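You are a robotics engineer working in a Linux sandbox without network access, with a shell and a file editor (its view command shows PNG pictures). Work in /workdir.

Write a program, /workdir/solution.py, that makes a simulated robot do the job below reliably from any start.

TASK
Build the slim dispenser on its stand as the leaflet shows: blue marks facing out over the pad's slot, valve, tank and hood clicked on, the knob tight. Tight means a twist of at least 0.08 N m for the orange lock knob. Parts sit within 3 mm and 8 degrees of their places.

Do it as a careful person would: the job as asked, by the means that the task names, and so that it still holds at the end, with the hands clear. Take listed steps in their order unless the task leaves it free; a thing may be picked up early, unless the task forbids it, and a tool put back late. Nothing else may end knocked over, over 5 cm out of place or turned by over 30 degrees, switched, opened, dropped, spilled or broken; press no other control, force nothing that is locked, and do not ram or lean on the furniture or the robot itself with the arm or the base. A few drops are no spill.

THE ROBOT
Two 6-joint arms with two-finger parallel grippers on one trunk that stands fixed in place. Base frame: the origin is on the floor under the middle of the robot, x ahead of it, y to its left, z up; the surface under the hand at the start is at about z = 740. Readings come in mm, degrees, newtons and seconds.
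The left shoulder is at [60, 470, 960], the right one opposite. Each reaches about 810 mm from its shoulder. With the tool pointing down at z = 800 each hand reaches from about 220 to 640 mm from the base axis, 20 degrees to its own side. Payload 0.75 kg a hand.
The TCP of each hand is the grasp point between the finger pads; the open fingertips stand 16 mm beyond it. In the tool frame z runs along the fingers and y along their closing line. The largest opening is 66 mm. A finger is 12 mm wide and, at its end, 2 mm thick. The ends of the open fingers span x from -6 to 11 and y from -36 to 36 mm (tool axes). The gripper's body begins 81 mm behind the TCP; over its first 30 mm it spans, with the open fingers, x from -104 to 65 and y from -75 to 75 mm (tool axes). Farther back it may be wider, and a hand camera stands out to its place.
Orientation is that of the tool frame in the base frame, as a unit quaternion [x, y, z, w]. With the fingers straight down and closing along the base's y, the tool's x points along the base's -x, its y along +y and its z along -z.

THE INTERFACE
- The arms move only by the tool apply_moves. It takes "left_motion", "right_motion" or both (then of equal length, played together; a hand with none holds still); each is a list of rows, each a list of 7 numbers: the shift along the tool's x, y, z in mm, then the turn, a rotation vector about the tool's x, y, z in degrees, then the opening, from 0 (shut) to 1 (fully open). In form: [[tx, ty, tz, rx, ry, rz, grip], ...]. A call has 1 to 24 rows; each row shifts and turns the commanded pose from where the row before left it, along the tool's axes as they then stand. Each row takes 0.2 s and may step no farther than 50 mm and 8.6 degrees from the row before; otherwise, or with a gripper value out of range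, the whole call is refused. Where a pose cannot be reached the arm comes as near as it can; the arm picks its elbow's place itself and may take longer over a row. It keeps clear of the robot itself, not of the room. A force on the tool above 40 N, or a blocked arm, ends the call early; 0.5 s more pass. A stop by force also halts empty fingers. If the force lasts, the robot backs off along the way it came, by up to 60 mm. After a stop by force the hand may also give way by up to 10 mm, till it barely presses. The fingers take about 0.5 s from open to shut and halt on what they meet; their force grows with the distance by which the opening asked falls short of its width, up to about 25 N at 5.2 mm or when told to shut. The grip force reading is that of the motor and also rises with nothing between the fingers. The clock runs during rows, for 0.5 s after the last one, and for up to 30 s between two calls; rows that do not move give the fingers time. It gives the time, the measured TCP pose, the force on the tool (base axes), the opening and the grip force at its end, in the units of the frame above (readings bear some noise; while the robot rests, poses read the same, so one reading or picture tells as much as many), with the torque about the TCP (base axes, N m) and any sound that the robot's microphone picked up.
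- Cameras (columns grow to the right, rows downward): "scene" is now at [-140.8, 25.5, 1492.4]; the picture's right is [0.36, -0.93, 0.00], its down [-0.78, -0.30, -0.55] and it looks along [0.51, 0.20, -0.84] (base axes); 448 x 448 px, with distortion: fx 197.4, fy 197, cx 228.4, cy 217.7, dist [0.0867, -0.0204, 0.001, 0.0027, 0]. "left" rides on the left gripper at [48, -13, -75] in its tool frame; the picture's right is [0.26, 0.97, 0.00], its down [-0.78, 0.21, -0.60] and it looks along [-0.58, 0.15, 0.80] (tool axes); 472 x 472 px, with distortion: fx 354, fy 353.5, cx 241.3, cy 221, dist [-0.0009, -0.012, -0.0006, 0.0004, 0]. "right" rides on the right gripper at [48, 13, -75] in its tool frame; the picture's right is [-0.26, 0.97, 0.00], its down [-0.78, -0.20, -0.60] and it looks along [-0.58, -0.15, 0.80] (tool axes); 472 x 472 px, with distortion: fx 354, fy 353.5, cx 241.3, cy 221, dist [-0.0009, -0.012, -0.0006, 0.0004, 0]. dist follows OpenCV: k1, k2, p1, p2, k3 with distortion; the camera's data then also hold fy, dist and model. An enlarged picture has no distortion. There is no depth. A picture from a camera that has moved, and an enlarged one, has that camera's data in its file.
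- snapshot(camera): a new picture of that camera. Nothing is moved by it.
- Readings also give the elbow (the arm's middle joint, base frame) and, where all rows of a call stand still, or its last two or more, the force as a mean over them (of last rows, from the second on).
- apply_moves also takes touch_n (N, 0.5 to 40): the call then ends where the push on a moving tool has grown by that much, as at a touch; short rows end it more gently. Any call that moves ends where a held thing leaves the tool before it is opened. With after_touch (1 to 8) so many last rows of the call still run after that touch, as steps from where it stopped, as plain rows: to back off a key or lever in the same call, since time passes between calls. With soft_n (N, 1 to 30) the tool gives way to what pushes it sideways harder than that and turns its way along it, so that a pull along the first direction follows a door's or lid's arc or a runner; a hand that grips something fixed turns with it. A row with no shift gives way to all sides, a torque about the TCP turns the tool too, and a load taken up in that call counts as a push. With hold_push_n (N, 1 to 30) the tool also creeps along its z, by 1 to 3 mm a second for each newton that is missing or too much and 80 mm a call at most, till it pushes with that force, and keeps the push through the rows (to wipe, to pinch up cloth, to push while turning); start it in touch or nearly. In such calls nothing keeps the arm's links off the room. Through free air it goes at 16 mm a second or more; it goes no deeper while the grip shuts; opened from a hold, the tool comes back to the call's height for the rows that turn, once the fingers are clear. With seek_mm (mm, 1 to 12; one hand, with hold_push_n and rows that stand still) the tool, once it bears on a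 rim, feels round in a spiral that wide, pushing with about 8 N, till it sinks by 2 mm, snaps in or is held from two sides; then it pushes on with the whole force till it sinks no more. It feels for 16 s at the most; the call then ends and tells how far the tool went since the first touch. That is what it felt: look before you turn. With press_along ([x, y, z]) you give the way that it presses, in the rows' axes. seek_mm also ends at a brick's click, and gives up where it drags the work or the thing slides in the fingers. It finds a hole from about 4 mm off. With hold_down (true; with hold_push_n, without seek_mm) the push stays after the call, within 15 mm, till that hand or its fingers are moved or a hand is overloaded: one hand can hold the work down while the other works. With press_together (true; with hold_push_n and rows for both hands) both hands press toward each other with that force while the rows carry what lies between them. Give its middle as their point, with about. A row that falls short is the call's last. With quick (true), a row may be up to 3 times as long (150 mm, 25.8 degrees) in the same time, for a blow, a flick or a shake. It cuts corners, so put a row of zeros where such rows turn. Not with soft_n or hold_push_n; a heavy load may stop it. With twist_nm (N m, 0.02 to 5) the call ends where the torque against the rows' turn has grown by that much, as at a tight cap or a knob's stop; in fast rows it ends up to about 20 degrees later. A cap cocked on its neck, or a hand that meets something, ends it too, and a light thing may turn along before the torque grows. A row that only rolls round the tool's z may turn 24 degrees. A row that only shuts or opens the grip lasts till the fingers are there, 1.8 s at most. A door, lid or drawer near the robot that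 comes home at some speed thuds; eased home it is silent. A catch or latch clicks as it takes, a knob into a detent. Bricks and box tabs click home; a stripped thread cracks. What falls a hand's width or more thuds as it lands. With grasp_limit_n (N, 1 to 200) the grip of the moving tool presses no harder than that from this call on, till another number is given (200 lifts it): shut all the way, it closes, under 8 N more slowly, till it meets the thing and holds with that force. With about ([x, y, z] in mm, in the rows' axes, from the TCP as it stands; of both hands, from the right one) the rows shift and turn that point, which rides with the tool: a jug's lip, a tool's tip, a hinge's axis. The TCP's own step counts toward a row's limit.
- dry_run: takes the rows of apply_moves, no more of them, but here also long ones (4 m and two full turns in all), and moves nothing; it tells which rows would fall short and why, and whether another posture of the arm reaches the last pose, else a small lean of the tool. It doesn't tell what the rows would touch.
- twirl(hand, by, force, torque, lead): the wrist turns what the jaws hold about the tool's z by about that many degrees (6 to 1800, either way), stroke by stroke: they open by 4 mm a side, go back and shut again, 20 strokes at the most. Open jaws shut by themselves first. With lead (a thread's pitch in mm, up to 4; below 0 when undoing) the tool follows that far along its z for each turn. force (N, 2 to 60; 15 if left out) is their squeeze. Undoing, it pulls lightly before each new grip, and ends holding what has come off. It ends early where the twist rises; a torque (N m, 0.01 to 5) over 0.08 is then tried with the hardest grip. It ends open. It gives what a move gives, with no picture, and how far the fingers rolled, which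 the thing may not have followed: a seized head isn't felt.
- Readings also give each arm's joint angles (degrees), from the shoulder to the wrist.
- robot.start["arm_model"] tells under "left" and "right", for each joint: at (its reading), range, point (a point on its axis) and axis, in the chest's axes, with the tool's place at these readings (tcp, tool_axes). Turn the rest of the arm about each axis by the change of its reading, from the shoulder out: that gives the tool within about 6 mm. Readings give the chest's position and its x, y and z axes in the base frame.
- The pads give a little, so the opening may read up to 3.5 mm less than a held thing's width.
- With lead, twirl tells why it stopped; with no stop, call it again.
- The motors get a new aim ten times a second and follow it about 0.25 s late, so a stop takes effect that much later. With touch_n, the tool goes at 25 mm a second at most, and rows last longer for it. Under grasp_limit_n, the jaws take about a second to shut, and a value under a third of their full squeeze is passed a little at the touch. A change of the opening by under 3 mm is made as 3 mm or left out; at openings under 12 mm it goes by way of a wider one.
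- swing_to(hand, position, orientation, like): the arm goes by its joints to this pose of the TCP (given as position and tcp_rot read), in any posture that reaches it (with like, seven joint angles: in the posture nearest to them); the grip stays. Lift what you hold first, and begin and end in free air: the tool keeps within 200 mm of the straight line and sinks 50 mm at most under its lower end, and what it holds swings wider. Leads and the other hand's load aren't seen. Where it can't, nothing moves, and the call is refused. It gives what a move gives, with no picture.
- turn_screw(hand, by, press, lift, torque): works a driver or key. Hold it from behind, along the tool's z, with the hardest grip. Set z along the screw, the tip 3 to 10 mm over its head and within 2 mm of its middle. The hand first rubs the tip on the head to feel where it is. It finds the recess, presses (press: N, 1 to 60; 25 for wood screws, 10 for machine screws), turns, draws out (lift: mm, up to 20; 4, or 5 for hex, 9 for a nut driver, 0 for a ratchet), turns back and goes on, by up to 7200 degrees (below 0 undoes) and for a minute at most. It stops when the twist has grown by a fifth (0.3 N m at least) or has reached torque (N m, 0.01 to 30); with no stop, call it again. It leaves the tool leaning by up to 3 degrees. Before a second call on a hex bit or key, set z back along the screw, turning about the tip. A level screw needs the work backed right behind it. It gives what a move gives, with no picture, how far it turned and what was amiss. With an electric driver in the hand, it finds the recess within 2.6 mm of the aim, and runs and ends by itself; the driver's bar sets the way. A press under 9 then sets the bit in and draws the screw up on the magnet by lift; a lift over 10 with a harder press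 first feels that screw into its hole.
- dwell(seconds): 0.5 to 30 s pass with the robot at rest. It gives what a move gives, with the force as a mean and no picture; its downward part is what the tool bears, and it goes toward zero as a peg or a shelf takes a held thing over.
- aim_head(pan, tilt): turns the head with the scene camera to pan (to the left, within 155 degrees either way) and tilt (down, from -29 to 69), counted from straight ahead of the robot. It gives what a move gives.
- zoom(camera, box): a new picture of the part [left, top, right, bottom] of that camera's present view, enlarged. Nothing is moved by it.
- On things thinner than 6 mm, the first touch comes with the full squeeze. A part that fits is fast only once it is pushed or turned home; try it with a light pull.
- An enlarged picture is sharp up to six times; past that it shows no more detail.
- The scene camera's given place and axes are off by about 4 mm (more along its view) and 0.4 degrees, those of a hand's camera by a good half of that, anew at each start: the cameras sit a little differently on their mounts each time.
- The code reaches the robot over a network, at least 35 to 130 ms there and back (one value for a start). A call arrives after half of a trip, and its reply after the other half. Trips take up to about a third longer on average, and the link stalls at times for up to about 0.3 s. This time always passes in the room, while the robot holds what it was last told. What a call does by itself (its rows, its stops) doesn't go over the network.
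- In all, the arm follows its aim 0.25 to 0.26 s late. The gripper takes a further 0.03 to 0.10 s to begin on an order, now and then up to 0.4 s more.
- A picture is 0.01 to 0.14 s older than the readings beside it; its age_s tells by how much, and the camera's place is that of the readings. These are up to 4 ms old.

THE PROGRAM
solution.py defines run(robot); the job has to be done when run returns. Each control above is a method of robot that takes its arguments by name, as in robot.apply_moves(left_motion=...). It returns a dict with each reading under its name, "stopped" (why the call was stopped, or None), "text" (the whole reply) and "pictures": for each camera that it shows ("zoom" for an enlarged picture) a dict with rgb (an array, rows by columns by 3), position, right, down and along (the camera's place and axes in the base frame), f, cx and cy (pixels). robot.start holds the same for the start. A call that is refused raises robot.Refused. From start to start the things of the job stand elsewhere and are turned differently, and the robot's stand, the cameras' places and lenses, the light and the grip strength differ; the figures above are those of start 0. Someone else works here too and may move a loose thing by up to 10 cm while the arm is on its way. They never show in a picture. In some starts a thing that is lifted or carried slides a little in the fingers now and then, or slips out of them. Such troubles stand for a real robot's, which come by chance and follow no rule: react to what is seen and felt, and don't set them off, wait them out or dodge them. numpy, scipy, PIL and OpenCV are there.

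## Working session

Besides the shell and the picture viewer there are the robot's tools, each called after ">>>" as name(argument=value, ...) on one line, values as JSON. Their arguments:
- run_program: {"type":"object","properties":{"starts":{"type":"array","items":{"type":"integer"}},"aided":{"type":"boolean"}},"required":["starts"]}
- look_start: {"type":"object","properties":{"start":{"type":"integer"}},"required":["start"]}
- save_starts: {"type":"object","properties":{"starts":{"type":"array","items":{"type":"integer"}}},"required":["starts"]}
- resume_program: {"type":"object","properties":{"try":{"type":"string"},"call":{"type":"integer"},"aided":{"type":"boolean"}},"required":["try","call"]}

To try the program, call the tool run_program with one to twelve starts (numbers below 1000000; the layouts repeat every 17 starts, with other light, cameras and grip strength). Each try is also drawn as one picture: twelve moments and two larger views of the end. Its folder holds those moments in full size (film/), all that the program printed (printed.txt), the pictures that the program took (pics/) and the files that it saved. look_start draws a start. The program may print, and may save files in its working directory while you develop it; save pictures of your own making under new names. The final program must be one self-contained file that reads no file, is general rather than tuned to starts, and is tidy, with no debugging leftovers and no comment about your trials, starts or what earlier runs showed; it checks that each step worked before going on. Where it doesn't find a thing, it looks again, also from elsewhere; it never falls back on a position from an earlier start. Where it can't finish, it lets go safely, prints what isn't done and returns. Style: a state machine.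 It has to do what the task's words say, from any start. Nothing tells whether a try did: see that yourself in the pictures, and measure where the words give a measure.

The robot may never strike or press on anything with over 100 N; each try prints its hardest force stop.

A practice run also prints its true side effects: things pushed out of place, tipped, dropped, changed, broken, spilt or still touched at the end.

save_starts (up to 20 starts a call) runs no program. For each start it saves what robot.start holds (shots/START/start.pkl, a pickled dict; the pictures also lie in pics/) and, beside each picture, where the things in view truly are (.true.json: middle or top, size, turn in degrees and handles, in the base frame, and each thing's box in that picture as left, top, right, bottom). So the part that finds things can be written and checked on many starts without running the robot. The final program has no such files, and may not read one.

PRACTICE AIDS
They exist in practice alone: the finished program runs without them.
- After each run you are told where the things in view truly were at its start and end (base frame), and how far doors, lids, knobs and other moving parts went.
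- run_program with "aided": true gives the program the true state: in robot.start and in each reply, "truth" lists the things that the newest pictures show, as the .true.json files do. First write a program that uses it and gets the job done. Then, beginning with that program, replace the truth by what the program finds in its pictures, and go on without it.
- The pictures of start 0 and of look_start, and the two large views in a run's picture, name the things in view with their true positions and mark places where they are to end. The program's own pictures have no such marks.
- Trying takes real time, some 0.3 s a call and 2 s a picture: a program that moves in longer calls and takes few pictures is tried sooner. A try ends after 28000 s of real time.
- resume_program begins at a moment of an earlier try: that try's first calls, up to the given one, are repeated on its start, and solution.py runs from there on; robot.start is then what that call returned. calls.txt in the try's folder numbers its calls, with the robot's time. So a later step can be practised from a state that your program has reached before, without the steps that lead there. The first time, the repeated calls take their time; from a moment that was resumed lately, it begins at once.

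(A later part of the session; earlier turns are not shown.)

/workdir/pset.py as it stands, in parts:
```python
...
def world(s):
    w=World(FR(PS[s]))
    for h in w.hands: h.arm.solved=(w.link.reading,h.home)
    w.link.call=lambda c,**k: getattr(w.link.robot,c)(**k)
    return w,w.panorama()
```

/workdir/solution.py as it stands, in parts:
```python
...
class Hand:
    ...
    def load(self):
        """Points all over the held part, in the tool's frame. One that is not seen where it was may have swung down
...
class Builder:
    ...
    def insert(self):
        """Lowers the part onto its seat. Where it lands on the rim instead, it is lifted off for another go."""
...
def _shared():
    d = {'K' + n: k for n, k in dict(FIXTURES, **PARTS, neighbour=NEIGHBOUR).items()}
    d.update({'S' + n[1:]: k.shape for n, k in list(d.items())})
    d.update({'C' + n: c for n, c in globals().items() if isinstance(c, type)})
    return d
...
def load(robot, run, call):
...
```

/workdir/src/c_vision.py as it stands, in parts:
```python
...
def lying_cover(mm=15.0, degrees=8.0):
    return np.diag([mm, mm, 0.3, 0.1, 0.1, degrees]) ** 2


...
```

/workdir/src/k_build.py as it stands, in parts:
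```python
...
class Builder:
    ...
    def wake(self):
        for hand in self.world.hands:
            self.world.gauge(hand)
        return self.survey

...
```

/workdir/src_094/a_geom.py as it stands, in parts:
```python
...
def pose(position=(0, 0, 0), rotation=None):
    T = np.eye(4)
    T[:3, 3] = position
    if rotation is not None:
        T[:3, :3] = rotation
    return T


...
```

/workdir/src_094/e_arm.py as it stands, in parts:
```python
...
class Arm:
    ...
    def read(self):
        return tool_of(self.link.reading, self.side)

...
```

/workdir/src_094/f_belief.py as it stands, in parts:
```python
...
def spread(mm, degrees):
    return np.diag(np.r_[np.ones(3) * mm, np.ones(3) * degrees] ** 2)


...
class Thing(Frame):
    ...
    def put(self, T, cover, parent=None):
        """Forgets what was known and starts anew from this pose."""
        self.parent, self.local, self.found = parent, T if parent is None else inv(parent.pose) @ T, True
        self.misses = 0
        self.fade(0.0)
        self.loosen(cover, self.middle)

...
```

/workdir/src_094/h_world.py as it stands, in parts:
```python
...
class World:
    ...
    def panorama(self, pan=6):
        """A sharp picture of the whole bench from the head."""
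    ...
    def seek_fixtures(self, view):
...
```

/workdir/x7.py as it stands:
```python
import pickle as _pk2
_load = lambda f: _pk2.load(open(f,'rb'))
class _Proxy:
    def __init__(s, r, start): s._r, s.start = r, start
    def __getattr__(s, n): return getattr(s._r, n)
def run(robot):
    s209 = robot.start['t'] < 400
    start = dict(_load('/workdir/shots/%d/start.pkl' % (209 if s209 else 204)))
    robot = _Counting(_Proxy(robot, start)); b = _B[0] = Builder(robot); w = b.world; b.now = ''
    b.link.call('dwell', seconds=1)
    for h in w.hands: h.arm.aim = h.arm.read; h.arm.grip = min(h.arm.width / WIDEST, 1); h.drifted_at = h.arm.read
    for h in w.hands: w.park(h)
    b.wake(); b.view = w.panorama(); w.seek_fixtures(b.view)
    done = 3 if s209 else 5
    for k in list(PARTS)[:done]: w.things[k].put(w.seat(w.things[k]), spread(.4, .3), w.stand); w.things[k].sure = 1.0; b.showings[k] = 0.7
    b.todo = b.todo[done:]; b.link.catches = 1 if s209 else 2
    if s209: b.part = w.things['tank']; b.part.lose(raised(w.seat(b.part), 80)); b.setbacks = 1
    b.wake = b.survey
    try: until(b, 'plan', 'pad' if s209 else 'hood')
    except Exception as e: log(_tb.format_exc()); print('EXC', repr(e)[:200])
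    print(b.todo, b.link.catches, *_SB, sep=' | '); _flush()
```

```bash
cd /workdir && sed -n 1,200p hook.py | grep -n "_save\|def until\|def restore" -A8 | head -70; ls runs/097_start209/ck | tail -3
```

```text
76:        if name not in ('wake', 'grasp', 'lift', 'click', 'release') and not (name == 'run_down' and len(self.heights) % 4): _save(self, name)
77-        log(name.upper(), *((m.part.name, m.hand.side, m.grip.width, round(angle((m.start @ m.grip.pose)[:3,2], -UP)), round(m.cost, 1), 'seat' if m.seats else 'shove' if len(m.path) else f'aside{m.goal[:3,3]}') if m and name in ('approach', 'align', 'set_down') else (self.part.name, np.array(self.offset()), self.link.catches) if name in ('run_down', 'press', 'verify', 'release', 'insert', 'click') else (np.array(self.offset()), self.drag, np.round(self.twists[-1:], 2).tolist()) if name == 'tighten' else ()), f'cpu{_time.process_time():.0f} #{_CALLS[0]}')
78-        try: return f(self)
79-        except (Setback, self.refusal) as e: log('SETBACK', e); _SB.append(f'{name}:{str(e)[:60]}'); raise
80-    g.__name__ = name
81-    setattr(Builder, name, g)
82-for _n in [n for n in 'wake survey scout plan approach shove grasp lift carry align hook insert click wind run_down tighten set_down release verify press nudge recover let_go'.split() if hasattr(Builder, n)]: _wrap(_n)
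83-import pickle as _pk
84-_REC = []; _Z = [0]
--
115:def until(b, name, part):
116-    f = getattr(Builder, name)
117-    def g(self):
118-        if self.todo[0] == part and (name != 'release' or self.move.seats): raise _Stop
119-        return f(self)
120-    setattr(Builder, name, g)
121-    try: b.run()
122-    except _Stop: pass
123-    setattr(Builder, name, f)
--
153:def _save(b, state):
154-    ids = {id(v): k for k, v in _shared().items()}
155-    ids[id(b.world.link.robot)] = 'robot'; ids[id(b.refusal)] = 'refusal'; ids[id(b.link.reading)] = 'reading'
156-    class P(_pk.Pickler):
157-        def persistent_id(self, o): return ids.get(id(o))
158-        def reducer_override(self, o):
159-            if 'C' + type(o).__name__ in ids.values() and not isinstance(o, (type, BaseException)):
160-                return object.__new__, (type(o),), {k: v for k, v in o.__dict__.items() if k not in ('solved', 'trouble', 'view')}
161-            return NotImplemented
r0345_scout_nozzle.pkl
r0360_recover_nozzle.pkl
r0360_survey_nozzle.pkl
```

```bash
cd /workdir && sed -n 124,152p hook.py | cut -c1-220; sed -n 162,185p hook.py | cut -c1-220
```

```text
_cm = World.check_way
def _cm2(self, view, th, bl, fit):
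    T = th.pose; _cm(self, view, th, bl, fit)
    if gap(T, th.pose)[1] > 90: log('      FLIPPED', th.name)
World.check_way = _cm2

_rm = World.rematch
def _rm2(self, view, hand, bl, fit):
    th = hand.held; note, dots = view.note, list(view.dots); r = _rm(self, view, hand, bl, fit)
    if r is fit: view.note, view.dots = note + ' (rematched)', dots
    else: log('      SLID', th.name, round(fit.likeness, 2), round(r.likeness, 2), change(th.shape, fit.pose, r.pose)); _SB.append(f'slid {th.name} {fit.likeness:.2f}>{r.likeness:.2f} {np.linalg.norm(change(th.shape, fit
    return r
World.rematch = _rm2

# ---- checkpoints for resume_program
_CALLS = [0]
class _Counting:
    def __init__(self, robot): self._r = robot
    def __getattr__(self, n):
        v = getattr(self._r, n)
        if n in ('start', 'Refused') or not callable(v): return v
        def f(*a, **k):
            _CALLS[0] += 1; return v(*a, **k)
        return f
def _shared():
    d = {'K' + n: k for n, k in dict(FIXTURES, **PARTS, neighbour=NEIGHBOUR).items()}
    d.update({'S' + n[1:]: k.shape for n, k in list(d.items())})
    d.update({'C' + n: c for n, c in globals().items() if isinstance(c, type)})
    return d
    _os.makedirs('ck', exist_ok=True)
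    with open(f'ck/{_CALLS[0]:04d}_{state}_{b.todo[0] if b.todo else ""}.pkl', 'wb') as f: P(f).dump(b)
    _pk.dump({k: v for k, v in b.link.reading.items() if k != 'pictures'}, open(f.name.replace('ck/', 'ck/r'), 'wb'))
def load(robot, run, call):
    import glob
    name = sorted(glob.glob(f'/workdir/runs/{run}*/ck/{call:04d}_*'), key=_os.path.getmtime)[-1]
    d = dict(_shared(), robot=robot, refusal=robot.Refused, reading=None)
    class U(_pk.Unpickler):
        def persistent_load(self, k): return d[k]
    b = U(open(name, 'rb')).load(); b.trouble = None; 'snaps' in b.link.__dict__ and b.link.__dict__.setdefault('catches', b.link.snaps - b.link.pops + b.unheard); b.__dict__.setdefault('unseen', 0); b.__dict__.setdefaul
    b.link.reading = robot.start if 'left_position' in robot.start else robot.dwell(seconds=0.5)
    for h in b.world.hands: h.arm.solved = (None, None)
    return b, name.split('/')[-1][5:].rsplit('_', 1)[0]
RESUME = None
def run(robot):
    robot = _Counting(robot)
    if RESUME:
        which = RESUME
        if isinstance(RESUME, list):
            import glob
            which = min(RESUME, key=lambda r: abs(_pk.load(open(glob.glob(f'/workdir/runs/{r[0]}*/ck/r{r[1]:04d}_*')[0], 'rb'))['t'] - robot.start['t']))
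        b, state = load(robot, *which); _B[0] = b; log('RESUMED', state)
        b.wake = getattr(b, state)
    else:
```

```bash
cd /workdir && cat > /tmp/rd.py <<'E'
import sys, pickle, numpy as np
sys.path.insert(0,'/workdir')
import solution as S
class R:
    class Refused(Exception): pass
    start={'left_position':0}
d=dict(S._shared(), robot=None, refusal=R.Refused, reading=None)
class U(pickle.Unpickler):
    def persistent_load(self,k): return d[k]
    def find_class(self, m, n):
        try: return super().find_class(m,n)
        except Exception: return getattr(S,n)
import glob
f=sorted(glob.glob('/workdir/runs/097_start209/ck/0360_survey*'))[0]
b=U(open(f,'rb')).load()
np.set_printoptions(precision=4,suppress=True)
for n in ('stand','leaflet','rack','holder'): print(n, b.world.things[n].found, repr(b.world.things[n].pose))
E
cd /tmp && python /tmp/rd.py
```

```text
stand True array([[  1.    ,   0.0034,  -0.0008, 525.7029],
       [ -0.0034,   1.    ,  -0.0028, -14.5385],
       [  0.0008,   0.0028,   1.    , 740.1128],
       [  0.    ,   0.    ,   0.    ,   1.    ]])
leaflet True array([[  0.9975,   0.071 ,  -0.0001, 708.0751],
       [ -0.071 ,   0.9975,  -0.0042,   6.5936],
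       [ -0.0002,   0.0042,   1.    , 741.2857],
       [  0.    ,   0.    ,   0.    ,   1.    ]])
rack True array([[  -0.9999,   -0.0108,   -0.0005,  428.2505],
       [   0.0108,   -0.9999,    0.0004, -203.8292],
       [  -0.0005,    0.0004,    1.    ,  740.0498],
       [   0.    ,    0.    ,    0.    ,    1.    ]])
holder True array([[   1.    ,    0.0064,    0.0004,  539.854 ],
       [  -0.0064,    1.    ,   -0.0004, -159.8069],
       [  -0.0004,    0.0003,    1.    ,  740.1954],
       [   0.    ,    0.    ,    0.    ,    1.    ]])
```

```bash
cd /workdir && python - <<'E'
s=open('x7.py').read()
s=s.replace("    b.wake(); b.view = w.panorama(); w.seek_fixtures(b.view)\n","""    b.wake()
    w.stand.put(pose((524.0, -13.0, 740.0)), lying_cover(3.0, 1.0)); w.stand.sure = 1.0
    w.things['neighbour'].put(w.stand.pose, spread(0, 0), w.stand)
    b.view = w.panorama(); w.seek_fixtures(b.view)
""")
s=s.replace("b.setbacks = 1","b.setbacks = 1; b.showings.update(nozzle=0.5)")
open('x7.py','w').write(s)
E
grep -n "def pose\|def lying_cover\|def put" -A6 src/a_geom.py src/f_belief.py src/c_vision.py | head -50; ./mk.sh x7.py
```

```text
src/a_geom.py:46:def pose(position=(0, 0, 0), rotation=None):
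src/a_geom.py-47-    T = np.eye(4)
src/a_geom.py-48-    T[:3, 3] = position
src/a_geom.py-49-    if rotation is not None:
src/a_geom.py-50-        T[:3, :3] = rotation
src/a_geom.py-51-    return T
src/a_geom.py-52-
--
src/f_belief.py:68:    def pose(self):
src/f_belief.py-69-        return self.local if self.parent is None else self.parent.pose @ self.local
src/f_belief.py-70-
src/f_belief.py-71-    def slopes(self, pivot):
src/f_belief.py-72-        T = self.pose
src/f_belief.py-73-        return lever(pivot - T[:3, 3]) @ np.kron(np.eye(2), T[:3, :3])
src/f_belief.py-74-
--
src/f_belief.py:107:    def pose(self):
src/f_belief.py-108-        q = self.arm.q + self.offsets
src/f_belief.py-109-        if not np.array_equal(q, self.known[0]):
src/f_belief.py-110-            self.known = q, self.arm.chain.tool(q)
src/f_belief.py-111-        return self.known[1]
src/f_belief.py-112-
src/f_belief.py-113-    def slopes(self, pivot):
--
src/f_belief.py:143:    def put(self, T, cover, parent=None):
src/f_belief.py-144-        """Forgets what was known and starts anew from this pose."""
src/f_belief.py-145-        self.parent, self.local, self.found = parent, T if parent is None else inv(parent.pose) @ T, True
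src/f_belief.py-146-        self.misses = 0
src/f_belief.py-147-        self.fade(0.0)
src/f_belief.py-148-        self.loosen(cover, self.middle)
src/f_belief.py-149-
--
src/c_vision.py:298:def lying_cover(mm=15.0, degrees=8.0):
src/c_vision.py-299-    return np.diag([mm, mm, 0.3, 0.1, 0.1, degrees]) ** 2
src/c_vision.py-300-
src/c_vision.py-301-
src/c_vision.py-302-def best_placed(view, shape, starts, reach_mm, blockers, reaches=(7, 5, 3, 2)):
src/c_vision.py-303-    """The best fit of a shape that keeps its height and tilt, out of several rough poses."""
src/c_vision.py-304-    candidates = []
```

>>> resume_program(try="094_start209", call=235, aided=true)

```text
start 209: the program ran to its end; ended at 2024 s after 312 calls; force stops 0; side effects: sd tank on the floor; picture: runs/098_start209/film.png
truly, at the start (base frame, mm): white nozzle middle [510.0, -242.0, 760.0], turned 144.0 degrees; blue pump middle [425.0, -200.0, 784.0], turned -90.0 degrees; grey push pad middle [535.0, -155.0, 775.0], turned -90.0 degrees; yellow strainer middle [701.0, 288.0, 758.0], turned 122.0 degrees; red valve middle [425.0, -250.0, 776.0], turned -90.0 degrees; dispenser tank body middle [387.0, 56.0, 768.0], turned -179.0 degrees; tank hood middle [405.0, 367.0, 757.0], turned 54.0 degrees; orange lock knob middle [513.0, 100.0, 747.0], turned 19.0 degrees
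truly, at the end (base frame, mm): blue pump middle [519.0, -10.0, 812.0], turned -156.0 degrees; grey push pad middle [535.0, -155.0, 775.0], turned -90.0 degrees; yellow strainer middle [701.0, 288.0, 758.0], turned 122.0 degrees; red valve middle [519.0, -10.0, 832.0], turned -130.0 degrees; dispenser tank body middle [215.0, 600.0, 28.0], turned -61.0 degrees; tank hood middle [405.0, 367.0, 757.0], turned 54.0 degrees; orange lock knob middle [513.0, 100.0, 747.0], turned 19.0 degrees; chrome push cap middle [540.0, 640.0, 861.0], turned -90.0 degrees; blue cartridge middle [500.0, 470.0, 772.0], turned -90.0 degrees
truly, parts that move: light switch rocker turns from -7 (shut) to 7 (open) degrees: 7 at the start, 7 to 7 on the way, 7 at the end
Not fitted: tank, pad, strainer, hood, knob; the tank is nowhere to be seen.
['tank', 'pad', 'strainer', 'hood', 'knob'] | 1 | scout:the tank is nowhere to be seen | scout:the tank is nowhere to be seen | scout:the tank is nowhere to be seen | scout:the tank is nowhere to be seen | scout:the tank is nowhere to be seen | scout:the tank is nowhere to be seen | scout:the tank is nowhere to be seen | scout:the tank is nowhere to be seen | scout:the tank is nowhere to be seen
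```

```bash
cd /workdir && sed -n 1,16p runs/098_start209/log.txt | cut -c1-200; cat runs/098_start209/calls.txt | sed -n 233,245p; cat src/*.py > solution.py; python tidy.py; cp solution.py solution_099.py; rm -rf src_099; cp -r src src_099
```

```text
WAKE cpu1 #1
  t296 l1 at[ 299.7  460.9 1024.5] lag[ 1.3 -0.5 -0.5 -0.2 -0.2 -0.5] F[1.  0.6 0.3] w60.0    heard: thud, thud, thud 
   TRUE  body(200, 608, 34, 91, 31) hood(405, 367, 757, 0, 54) knob(513, 100, 747, 0, 19)
      fingers s=0.91 p=1.00 v=0.89 d=[-1.9 -3.   2.  -0.1  0.3  0. ]
  t298 l1 at[ 299.7  461.4 1024.5] lag[ 1.3 -1.  -0.5 -0.4 -0.2 -0.7] F[ 1.7 -0.3  0.4] w23.9    
   TRUE  body(215, 600, 28, 90, -61)
      fingers s=0.94 p=1.00 v=0.88 d=[-0.1 -0.2  0.3  0.1  0.   0.2]
  t299 r1 at[ 290.  -465.4 1049.9] lag[0.  0.  0.  0.  0.1 0. ] F[ 0.1  0.2 -0.6] w60.4    
      fingers s=0.80 p=1.00 v=0.91 d=[ 1.1  1.7 -1.   0.1 -0.1  0.1]
  t301 r1 at[ 290.1 -465.4 1050. ] lag[-0.1  0.  -0.1  0.   0.1  0. ] F[ 0.3 -1.2 -0.5] w24.5    
      fingers s=0.91 p=1.00 v=0.86 d=[-0.   0.1  0.1 -0.  -0.1 -0.1]
   TRUE  valve(519, -10, 832, 0)
      seek rack True (0.58, array([ 435.6, -205.1,  757.2]), array([-0.,  0.,  1.]))
      seek holder True (0.86, array([ 542.3, -158.5,  750.3]), array([ 0., -0.,  1.]))
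SURVEY cpu8 #17
      6 True pad s=0.92 p=1.00 v=0.81 d=[ 0.3 -0.1 -0.   0.3 -0.   0. ]  at[ 542.4 -159.   775.6]
233 285.2 s dwell
234 291.1 s apply_moves
235 292.3 s apply_moves
236 294.2 s dwell
237 295.6 s apply_moves
238 295.7 s zoom
239 297.5 s apply_moves
240 297.6 s zoom
241 299.2 s apply_moves
242 299.3 s zoom
243 301.1 s apply_moves
244 301.2 s zoom
245 303.0 s aim_head
once: []
lines 2749 longest [132, 132, 132, 132, 132] over 140: 0
2161         print('Not fitted: %s; %s.' % (', '.join(self.todo), self.trouble) if self.todo else 'The dispenser is built.')
```

View /workdir/runs/098_start209/film.png

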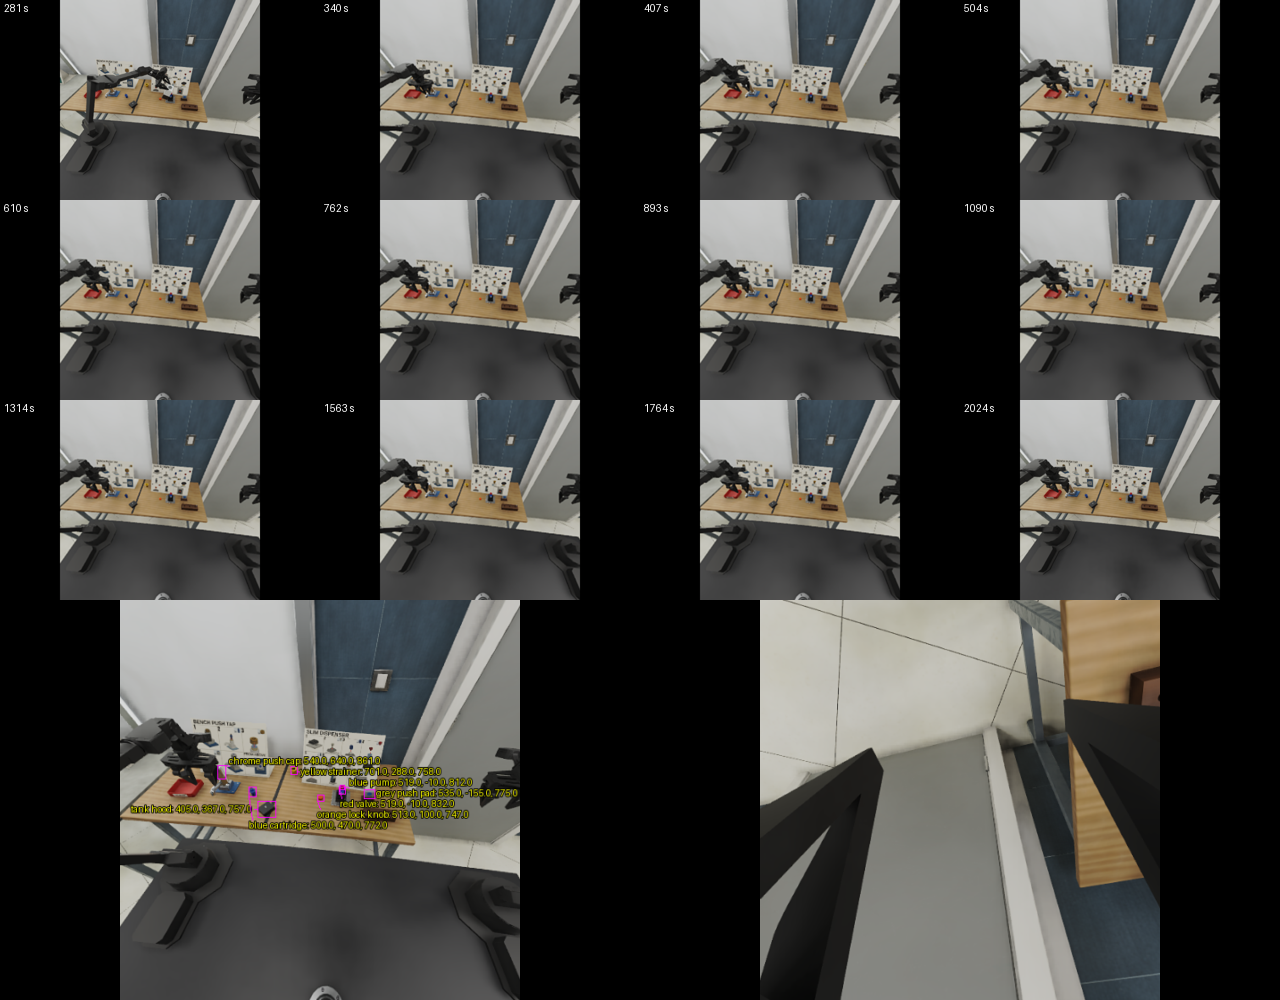

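>>> run_program(starts=[216,217,218,219,220,221,222,223,224,225,226,227])

```text
start 216: the program ran to its end; ended at 1265 s after 956 calls; force stops 0; side effects: none; picture: runs/099_start216/film.png
truly, at the start (base frame, mm): white nozzle middle [385.0, 29.0, 760.0], turned -54.0 degrees; blue pump middle [375.0, -100.0, 784.0], turned -90.0 degrees; grey push pad middle [485.0, -55.0, 775.0], turned -90.0 degrees; yellow strainer middle [293.0, 82.0, 758.0], turned -106.0 degrees; red valve middle [375.0, -150.0, 776.0], turned -90.0 degrees; dispenser tank body middle [467.0, 187.0, 768.0], turned 12.0 degrees; tank hood middle [325.0, 230.0, 757.0], turned -51.0 degrees; orange lock knob middle [448.0, 282.0, 747.0], turned -150.0 degrees; dispenser leaflet middle [695.0, 79.0, 873.0], turned -89.0 degrees
truly, at the end (base frame, mm): white nozzle middle [470.0, 90.0, 782.0], turned -138.0 degrees; blue pump middle [470.0, 91.0, 812.0], turned 5.0 degrees; grey push pad middle [428.0, 90.0, 807.0], turned -91.0 degrees; yellow strainer middle [469.0, 90.0, 919.0], turned -135.0 degrees; dispenser tank body middle [470.0, 90.0, 852.0], turned -91.0 degrees; tank hood middle [470.0, 90.0, 935.0], turned -91.0 degrees; orange lock knob middle [470.0, 90.0, 950.0], turned -41.0 degrees; blue cartridge middle [450.0, 570.0, 772.0], turned -90.0 degrees
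truly, parts that move: light switch rocker turns from -7 (shut) to 7 (open) degrees: 7 at the start, 7 to 7 on the way, 7 at the end
The dispenser is built.

start 217: the program ran to its end; ended at 1108 s after 811 calls; force stops 0; side effects: none; picture: runs/099_start217/film.png
truly, at the start (base frame, mm): white nozzle middle [401.0, 98.0, 760.0], turned 37.0 degrees; blue pump middle [375.0, -250.0, 784.0], turned -90.0 degrees; grey push pad middle [485.0, -205.0, 775.0], turned -90.0 degrees; yellow strainer middle [327.0, 112.0, 758.0], turned 143.0 degrees; red valve middle [375.0, -300.0, 776.0], turned -90.0 degrees; dispenser tank body middle [509.0, 171.0, 768.0], turned -54.0 degrees; tank hood middle [324.0, 209.0, 757.0], turned 133.0 degrees; orange lock knob middle [496.0, 45.0, 747.0], turned 81.0 degrees; dispenser leaflet middle [689.0, -60.0, 873.0], turned -90.0 degrees; blue cartridge middle [450.0, 420.0, 772.0], turned -90.0 degrees
truly, at the end (base frame, mm): white nozzle middle [471.0, -60.0, 782.0], turned -71.0 degrees; grey push pad middle [429.0, -60.0, 807.0], turned -90.0 degrees; yellow strainer middle [469.0, -60.0, 919.0], turned 104.0 degrees; dispenser tank body middle [470.0, -60.0, 852.0], turned -91.0 degrees; tank hood middle [470.0, -60.0, 935.0], turned 89.0 degrees; orange lock knob middle [470.0, -60.0, 950.0], turned 106.0 degrees; chrome push cap middle [490.0, 590.0, 861.0], turned -90.0 degrees; blue cartridge middle [450.0, 420.0, 772.0], turned -90.0 degrees
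truly, parts that move: light switch rocker turns from -7 (shut) to 7 (open) degrees: 7 at the start, 7 to 7 on the way, 7 at the end
The dispenser is built.

start 218: the program ran to its end; ended at 1099 s after 818 calls; force stops 0; side effects: none; picture: runs/099_start218/film.png
truly, at the start (base frame, mm): white nozzle middle [383.0, 85.0, 760.0], turned -67.0 degrees; blue pump middle [375.0, -150.0, 784.0], turned -90.0 degrees; grey push pad middle [485.0, -105.0, 775.0], turned -90.0 degrees; yellow strainer middle [376.0, 188.0, 758.0], turned 66.0 degrees; red valve middle [375.0, -200.0, 776.0], turned -90.0 degrees; dispenser tank body middle [501.0, 142.0, 768.0], turned 159.0 degrees; tank hood middle [426.0, 355.0, 757.0], turned 118.0 degrees; orange lock knob middle [480.0, 260.0, 747.0], turned 73.0 degrees; dispenser leaflet middle [689.0, 40.0, 873.0], turned -90.0 degrees
truly, at the end (base frame, mm): white nozzle middle [471.0, 40.0, 782.0], turned -172.0 degrees; grey push pad middle [429.0, 40.0, 807.0], turned -89.0 degrees; yellow strainer middle [470.0, 40.0, 919.0], turned -32.0 degrees; dispenser tank body middle [470.0, 40.0, 852.0], turned -91.0 degrees; tank hood middle [470.0, 40.0, 935.0], turned -90.0 degrees; orange lock knob middle [470.0, 40.0, 950.0], turned 2.0 degrees; blue cartridge middle [450.0, 520.0, 772.0], turned -90.0 degrees; chrome push cap middle [490.0, 690.0, 861.0], turned -90.0 degrees
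truly, parts that move: light switch rocker turns from -7 (shut) to 7 (open) degrees: 7 at the start, 7 to 7 on the way, 7 at the end
The dispenser is built.

start 219: the program ran to its end; ended at 1126 s after 773 calls; force stops 0; side effects: none; picture: runs/099_start219/film.png
truly, at the start (base frame, mm): white nozzle middle [420.0, -96.0, 760.0], turned 105.0 degrees; blue pump middle [375.0, -150.0, 784.0], turned -90.0 degrees; grey push pad middle [485.0, -105.0, 775.0], turned -90.0 degrees; yellow strainer middle [370.0, 196.0, 758.0], turned -91.0 degrees; red valve middle [375.0, -200.0, 776.0], turned -90.0 degrees; dispenser tank body middle [332.0, 41.0, 768.0], turned 60.0 degrees; tank hood middle [663.0, 275.0, 757.0], turned 18.0 degrees; orange lock knob middle [453.0, 245.0, 747.0], turned -69.0 degrees; dispenser leaflet middle [668.0, -1.0, 873.0], turned -86.0 degrees
truly, at the end (base frame, mm): grey push pad middle [429.0, 40.0, 807.0], turned -91.0 degrees; yellow strainer middle [470.0, 40.0, 919.0], turned -175.0 degrees; dispenser tank body middle [470.0, 40.0, 852.0], turned -91.0 degrees; tank hood middle [470.0, 40.0, 935.0], turned 90.0 degrees; orange lock knob middle [470.0, 40.0, 950.0], turned 9.0 degrees; blue cartridge middle [450.0, 520.0, 772.0], turned -90.0 degrees; chrome push cap middle [490.0, 690.0, 861.0], turned -90.0 degrees
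truly, parts that move: light switch rocker turns from -7 (shut) to 7 (open) degrees: 7 at the start, 7 to 7 on the way, 7 at the end
The dispenser is built.

start 220: the program ran to its end; ended at 1011 s after 741 calls; force stops 0; side effects: none; picture: runs/099_start220/film.png
truly, at the start (base frame, mm): white nozzle middle [315.0, -231.0, 760.0], turned -178.0 degrees; blue pump middle [375.0, -150.0, 784.0], turned -90.0 degrees; grey push pad middle [485.0, -105.0, 775.0], turned -90.0 degrees; yellow strainer middle [386.0, 269.0, 758.0], turned 108.0 degrees; red valve middle [375.0, -200.0, 776.0], turned -90.0 degrees; dispenser tank body middle [341.0, 92.0, 768.0], turned -71.0 degrees; tank hood middle [587.0, 337.0, 757.0], turned 4.0 degrees; orange lock knob middle [448.0, 133.0, 747.0], turned 141.0 degrees; dispenser leaflet middle [659.0, 33.0, 873.0], turned -98.0 degrees; blue cartridge middle [450.0, 520.0, 772.0], turned -90.0 degrees
truly, at the end (base frame, mm): grey push pad middle [429.0, 40.0, 807.0], turned -90.0 degrees; yellow strainer middle [469.0, 40.0, 919.0], turned 18.0 degrees; dispenser tank body middle [470.0, 40.0, 852.0], turned -91.0 degrees; tank hood middle [470.0, 40.0, 935.0], turned 90.0 degrees; orange lock knob middle [470.0, 40.0, 950.0], turned -123.0 degrees; blue cartridge middle [450.0, 520.0, 772.0], turned -90.0 degrees; chrome push cap middle [490.0, 690.0, 861.0], turned -90.0 degrees
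truly, parts that move: light switch rocker turns from -7 (shut) to 7 (open) degrees: 7 at the start, 7 to 7 on the way, 7 at the end
The dispenser is built.

start 221: the program ran to its end; ended at 1686 s after 1140 calls; force stops 0; side effects: sd pump on the floor; sd valve on the floor; sd strainer is still touched; picture: runs/099_start221/film.png
truly, at the start (base frame, mm): white nozzle middle [514.0, 60.0, 760.0], turned 84.0 degrees; blue pump middle [325.0, -100.0, 784.0], turned -90.0 degrees; grey push pad middle [435.0, -55.0, 775.0], turned -90.0 degrees; yellow strainer middle [294.0, 137.0, 758.0], turned -11.0 degrees; red valve middle [325.0, -150.0, 776.0], turned -90.0 degrees; dispenser tank body middle [354.0, 383.0, 768.0], turned -151.0 degrees; tank hood middle [439.0, 263.0, 757.0], turned 47.0 degrees; orange lock knob middle [500.0, 157.0, 747.0], turned 177.0 degrees; dispenser leaflet middle [639.0, 90.0, 873.0], turned -90.0 degrees
truly, at the end (base frame, mm): white nozzle middle [419.0, 90.0, 782.0], turned 162.0 degrees; grey push pad middle [435.0, -55.0, 775.0], turned -90.0 degrees; dispenser tank body middle [501.0, 61.0, 816.0], turned -91.0 degrees; tank hood middle [439.0, 263.0, 757.0], turned 47.0 degrees; orange lock knob middle [500.0, 157.0, 747.0], turned 177.0 degrees; blue cartridge middle [400.0, 570.0, 772.0], turned -90.0 degrees; chrome push cap middle [440.0, 740.0, 861.0], turned -90.0 degrees
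truly, parts that move: light switch rocker turns from -7 (shut) to 7 (open) degrees: 7 at the start, 7 to 7 on the way, 7 at the end
Not fitted: pump, valve, tank, pad, strainer, hood, knob; the pump is nowhere to be seen.

start 222: the program ran to its end; ended at 1137 s after 809 calls; force stops 0; side effects: none; picture: runs/099_start222/film.png
truly, at the start (base frame, mm): white nozzle middle [345.0, -232.0, 760.0], turned 177.0 degrees; blue pump middle [425.0, -200.0, 784.0], turned -90.0 degrees; grey push pad middle [535.0, -155.0, 775.0], turned -90.0 degrees; yellow strainer middle [549.0, -77.0, 758.0], turned -44.0 degrees; red valve middle [425.0, -250.0, 776.0], turned -90.0 degrees; dispenser tank body middle [422.0, 249.0, 768.0], turned 97.0 degrees; tank hood middle [537.0, 294.0, 757.0], turned 67.0 degrees; orange lock knob middle [393.0, 126.0, 747.0], turned -116.0 degrees
truly, at the end (base frame, mm): grey push pad middle [479.0, -9.0, 807.0], turned -90.0 degrees; yellow strainer middle [521.0, -10.0, 919.0], turned -94.0 degrees; dispenser tank body middle [520.0, -10.0, 852.0], turned -90.0 degrees; tank hood middle [520.0, -10.0, 935.0], turned 91.0 degrees; orange lock knob middle [520.0, -10.0, 950.0], turned -15.0 degrees; chrome push cap middle [540.0, 640.0, 861.0], turned -90.0 degrees; blue cartridge middle [500.0, 470.0, 772.0], turned -90.0 degrees
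truly, parts that move: light switch rocker turns from -7 (shut) to 7 (open) degrees: 7 at the start, 7 to 7 on the way, 7 at the end
The dispenser is built.

start 223: the program ran to its end; ended at 1746 s after 1317 calls; force stops 0; side effects: none; picture: runs/099_start223/film.png
truly, at the start (base frame, mm): white nozzle middle [371.0, 28.0, 760.0], turned 140.0 degrees; blue pump middle [375.0, -150.0, 784.0], turned -90.0 degrees; grey push pad middle [485.0, -105.0, 775.0], turned -90.0 degrees; yellow strainer middle [548.0, -35.0, 758.0], turned 92.0 degrees; red valve middle [375.0, -200.0, 776.0], turned -90.0 degrees; dispenser tank body middle [491.0, 191.0, 768.0], turned 64.0 degrees; tank hood middle [577.0, 357.0, 757.0], turned -77.0 degrees; orange lock knob middle [370.0, 106.0, 747.0], turned 50.0 degrees; dispenser leaflet middle [695.0, 38.0, 873.0], turned -90.0 degrees; blue cartridge middle [450.0, 520.0, 772.0], turned -90.0 degrees
truly, at the end (base frame, mm): grey push pad middle [429.0, 40.0, 807.0], turned -90.0 degrees; dispenser tank body middle [470.0, 40.0, 852.0], turned -91.0 degrees; tank hood middle [470.0, 40.0, 935.0], turned -91.0 degrees; orange lock knob middle [470.0, 40.0, 950.0], turned 132.0 degrees; blue cartridge middle [450.0, 520.0, 772.0], turned -90.0 degrees; chrome push cap middle [490.0, 690.0, 861.0], turned -90.0 degrees
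truly, parts that move: light switch rocker turns from -7 (shut) to 7 (open) degrees: 7 at the start, 7 to 7 on the way, 7 at the end
The dispenser is built.

start 224: the program ran to its end; ended at 1307 s after 910 calls; force stops 0; side effects: none; picture: runs/099_start224/film.png
truly, at the start (base frame, mm): white nozzle middle [583.0, -214.0, 760.0], turned 34.0 degrees; blue pump middle [425.0, -200.0, 784.0], turned -90.0 degrees; grey push pad middle [535.0, -155.0, 775.0], turned -90.0 degrees; yellow strainer middle [414.0, -81.0, 758.0], turned 160.0 degrees; red valve middle [425.0, -250.0, 776.0], turned -90.0 degrees; dispenser tank body middle [376.0, 305.0, 768.0], turned -2.0 degrees; tank hood middle [507.0, 302.0, 757.0], turned 7.0 degrees; orange lock knob middle [357.0, 119.0, 747.0], turned 76.0 degrees
truly, at the end (base frame, mm): grey push pad middle [479.0, -10.0, 807.0], turned -90.0 degrees; yellow strainer middle [520.0, -10.0, 919.0], turned -134.0 degrees; dispenser tank body middle [520.0, -10.0, 852.0], turned -90.0 degrees; tank hood middle [520.0, -10.0, 935.0], turned 90.0 degrees; orange lock knob middle [520.0, -10.0, 950.0], turned 8.0 degrees; chrome push cap middle [540.0, 640.0, 861.0], turned -90.0 degrees; blue cartridge middle [500.0, 470.0, 772.0], turned -90.0 degrees
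truly, parts that move: light switch rocker turns from -7 (shut) to 7 (open) degrees: 7 at the start, 7 to 7 on the way, 7 at the end
The dispenser is built.

start 225: the program ran to its end; ended at 1149 s after 806 calls; force stops 0; side effects: none; picture: runs/099_start225/film.png
truly, at the start (base frame, mm): white nozzle middle [330.0, -211.0, 760.0], turned 49.0 degrees; blue pump middle [325.0, -100.0, 784.0], turned -90.0 degrees; grey push pad middle [435.0, -55.0, 775.0], turned -90.0 degrees; yellow strainer middle [293.0, 27.0, 758.0], turned -18.0 degrees; red valve middle [325.0, -150.0, 776.0], turned -90.0 degrees; dispenser tank body middle [340.0, 264.0, 768.0], turned 67.0 degrees; tank hood middle [306.0, 119.0, 757.0], turned 44.0 degrees; orange lock knob middle [465.0, 206.0, 747.0], turned -160.0 degrees; dispenser leaflet middle [639.0, 90.0, 873.0], turned -90.0 degrees
truly, at the end (base frame, mm): grey push pad middle [379.0, 90.0, 807.0], turned -90.0 degrees; yellow strainer middle [420.0, 90.0, 919.0], turned -133.0 degrees; dispenser tank body middle [420.0, 90.0, 852.0], turned -91.0 degrees; tank hood middle [420.0, 90.0, 935.0], turned 89.0 degrees; orange lock knob middle [420.0, 90.0, 950.0], turned -57.0 degrees; blue cartridge middle [400.0, 570.0, 772.0], turned -90.0 degrees; chrome push cap middle [440.0, 740.0, 861.0], turned -90.0 degrees
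truly, parts that move: light switch rocker turns from -7 (shut) to 7 (open) degrees: 7 at the start, 7 to 7 on the way, 7 at the end
The dispenser is built.

start 226: the program ran to its end; ended at 1169 s after 869 calls; force stops 0; side effects: none; picture: runs/099_start226/film.png
truly, at the start (base frame, mm): white nozzle middle [510.0, -242.0, 760.0], turned 144.0 degrees; blue pump middle [425.0, -200.0, 784.0], turned -90.0 degrees; grey push pad middle [535.0, -155.0, 775.0], turned -90.0 degrees; yellow strainer middle [701.0, 288.0, 758.0], turned 122.0 degrees; red valve middle [425.0, -250.0, 776.0], turned -90.0 degrees; dispenser tank body middle [387.0, 56.0, 768.0], turned -179.0 degrees; tank hood middle [405.0, 367.0, 757.0], turned 54.0 degrees; orange lock knob middle [513.0, 100.0, 747.0], turned 19.0 degrees
truly, at the end (base frame, mm): grey push pad middle [478.0, -10.0, 807.0], turned -91.0 degrees; yellow strainer middle [519.0, -10.0, 919.0], turned 92.0 degrees; dispenser tank body middle [520.0, -10.0, 852.0], turned -90.0 degrees; tank hood middle [520.0, -10.0, 935.0], turned -89.0 degrees; orange lock knob middle [520.0, -10.0, 950.0], turned 49.0 degrees; chrome push cap middle [540.0, 640.0, 861.0], turned -90.0 degrees; blue cartridge middle [500.0, 470.0, 772.0], turned -90.0 degrees
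truly, parts that move: light switch rocker turns from -7 (shut) to 7 (open) degrees: 7 at the start, 7 to 7 on the way, 7 at the end
The dispenser is built.

start 227: the program ran to its end; ended at 1379 s after 893 calls; force stops 0; side effects: none; picture: runs/099_start227/film.png
truly, at the start (base frame, mm): white nozzle middle [253.0, 210.0, 760.0], turned -94.0 degrees; blue pump middle [325.0, -100.0, 784.0], turned -90.0 degrees; grey push pad middle [435.0, -55.0, 775.0], turned -90.0 degrees; yellow strainer middle [500.0, 15.0, 758.0], turned 102.0 degrees; red valve middle [325.0, -150.0, 776.0], turned -90.0 degrees; dispenser tank body middle [282.0, 368.0, 768.0], turned 73.0 degrees; tank hood middle [336.0, 216.0, 757.0], turned -122.0 degrees; orange lock knob middle [321.0, 37.0, 747.0], turned -151.0 degrees; dispenser leaflet middle [639.0, 90.0, 873.0], turned -90.0 degrees; blue cartridge middle [400.0, 570.0, 772.0], turned -90.0 degrees
truly, at the end (base frame, mm): grey push pad middle [379.0, 90.0, 807.0], turned -90.0 degrees; dispenser tank body middle [420.0, 90.0, 852.0], turned -91.0 degrees; tank hood middle [420.0, 90.0, 935.0], turned 89.0 degrees; orange lock knob middle [420.0, 90.0, 950.0], turned 143.0 degrees; blue cartridge middle [400.0, 570.0, 772.0], turned -90.0 degrees; chrome push cap middle [440.0, 740.0, 861.0], turned -90.0 degrees
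truly, parts that move: light switch rocker turns from -7 (shut) to 7 (open) degrees: 7 at the start, 7 to 7 on the way, 7 at the end
The dispenser is built.
```

View /workdir/runs/099_start221/film.png

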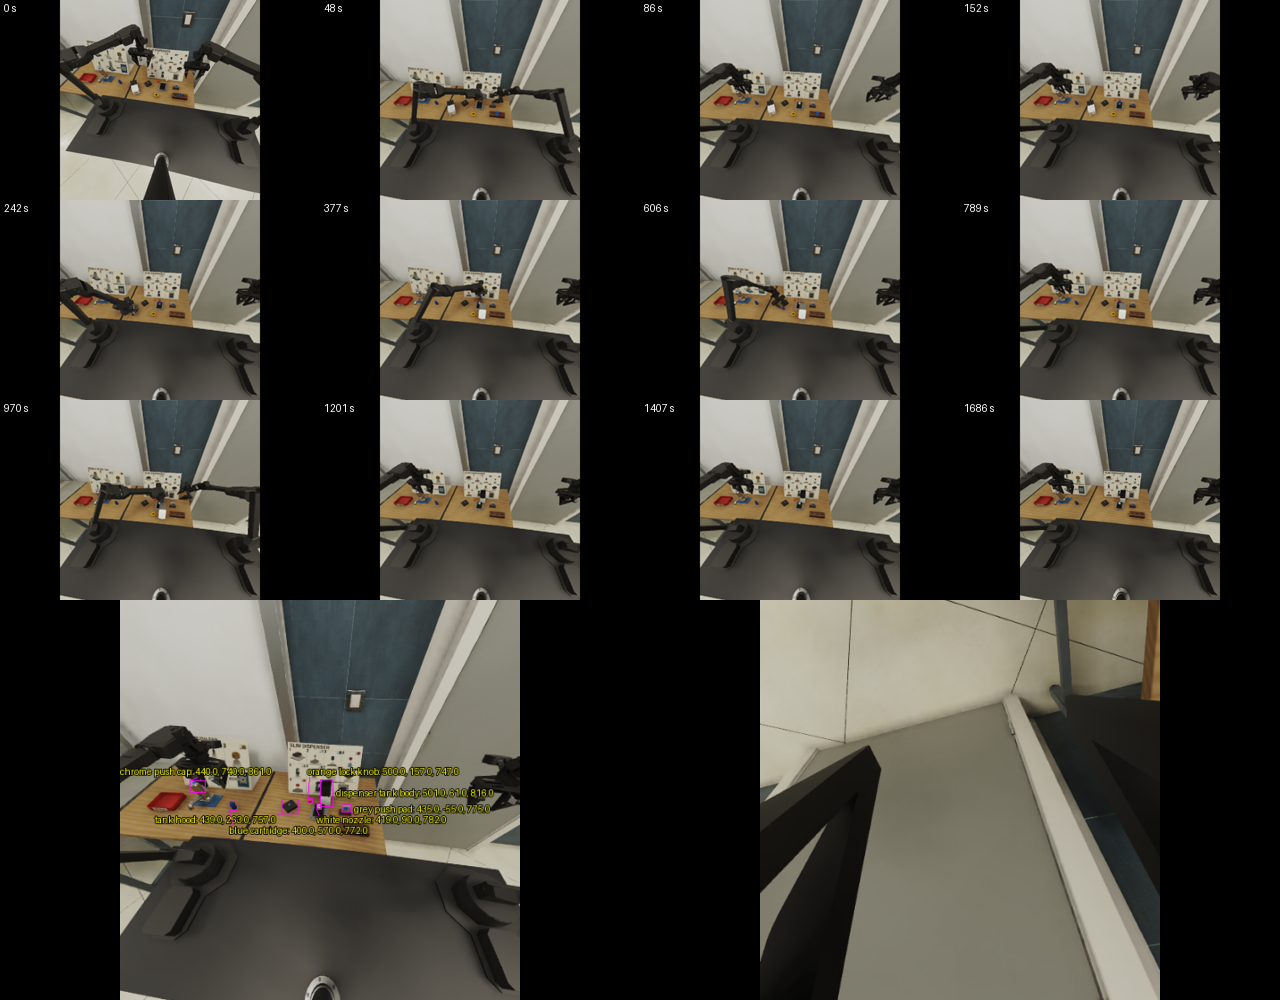

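```bash
cd /workdir
cat runs/099_start221/printed.txt; cat ps.py; ls runs/099_start221/pics | wc -l; ls runs/099_start221/pics | head -5; awk '{print $2}' runs/099_start221/calls.txt | sed -n '1~60p' | tr '\n' ' '; grep -n aim_head runs/099_start221/calls.txt | head -40
```

```text
Not fitted: pump, valve, tank, pad, strainer, hood, knob; the pump is nowhere to be seen.
# ps.py RUN t0 t1 [step] [cN] [sN]: sheet of the program's own pictures between two times -> /tmp/a.png
import sys,glob,json,numpy as np,cv2
run=glob.glob('/workdir/runs/'+sys.argv[1]+'*')[0]; a=sys.argv[2:]
cols=next((int(x[1:]) for x in a if x[0]=='c'),6); size=next((int(x[1:]) for x in a if x[0]=='s'),240); a=[x for x in a if x[0] not in 'cs']
calls=[l.split() for l in open(run+'/calls.txt')]; calls=[(int(c[0]),float(c[1])) for c in calls if len(c)>3 and c[3] in('zoom','snapshot')]
pics=sorted([p for p in glob.glob(run+'/pics/*.png') if not p.split('/')[-1].startswith('000')],key=lambda p:int(p.split('/')[-1].split('_')[0]))
print(len(calls),len(pics))
if a[0][0]=='#': want=set(int(x.lstrip('#')) for x in a); sel=[(c,p) for c,p in zip(calls,pics) if c[0] in want]
else: sel=[(c,p) for c,p in zip(calls,pics) if float(a[0])<=c[1]<=float(a[1])][::int(a[2]) if len(a)>2 else 1]
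tiles=[]
for (n,t),p in sel:
    im=cv2.resize(cv2.imread(p),(size,size),interpolation=cv2.INTER_AREA); j=json.load(open(p[:-3]+'json')); pos=j.get('position',[0,0,1500])
    im=np.clip(255*(im/255.)**0.75,0,255).astype(np.uint8)
    if pos[2]<1400: im=np.ascontiguousarray(im[::-1,::-1]) if j['down'][2]>0 else im
    cv2.putText(im,f'#{n} {t:.0f}s',(3,14),0,.45,(0,255,255),1,cv2.LINE_AA); tiles.append(im)
while len(tiles)%cols: tiles.append(np.zeros((size,size,3),np.uint8))
cv2.imwrite('/tmp/a.png',np.vstack([np.hstack(tiles[i:i+cols]) for i in range(0,len(tiles),cols)]))
972
000_left.json
000_left.png
000_right.json
000_right.png
000_scene.json
1.2 67.9 145.8 228.5 357.7 456.1 543.8 609.0 689.2 761.8 829.8 901.4 973.0 1045.5 1116.6 1228.7 1339.8 1461.9 1579.2 11:11 15.1 s aim_head
```

```bash
cd /workdir && python ps.py 099_start221 255 380 2 c7 s200
```

```text
483 483
```

View /tmp/a.png

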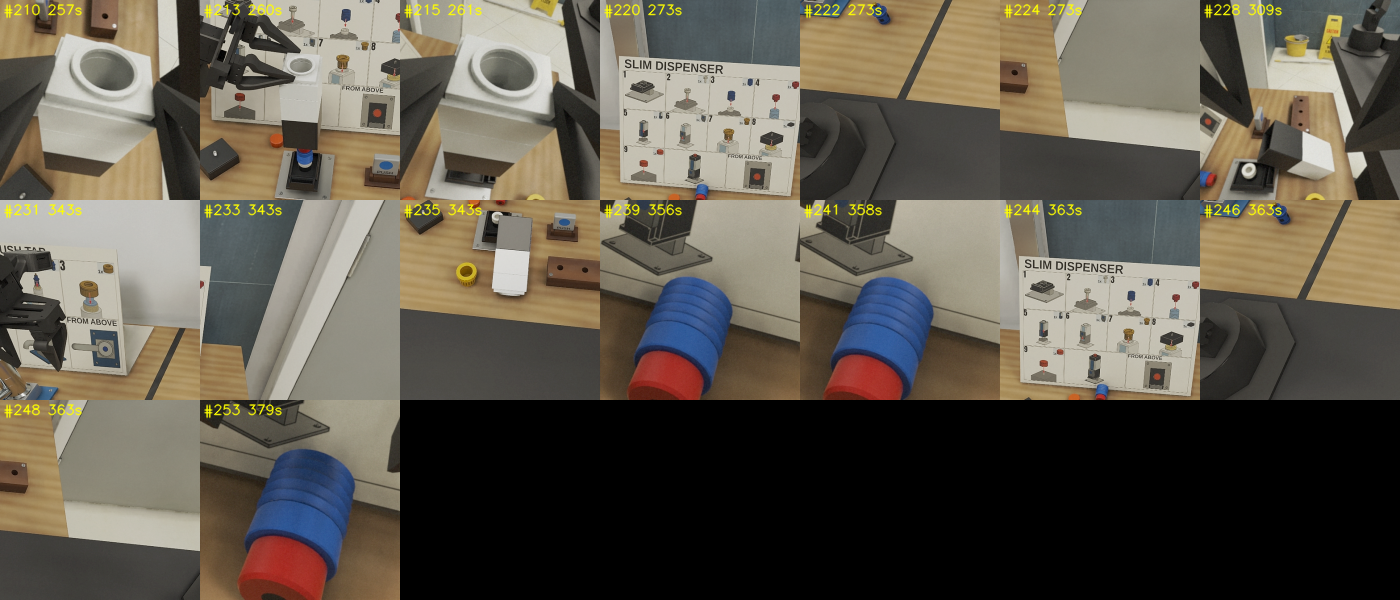

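```bash
cd /workdir && python ps.py 099_start221 380 1130 7 c8 s190
```

```text
483 483
```

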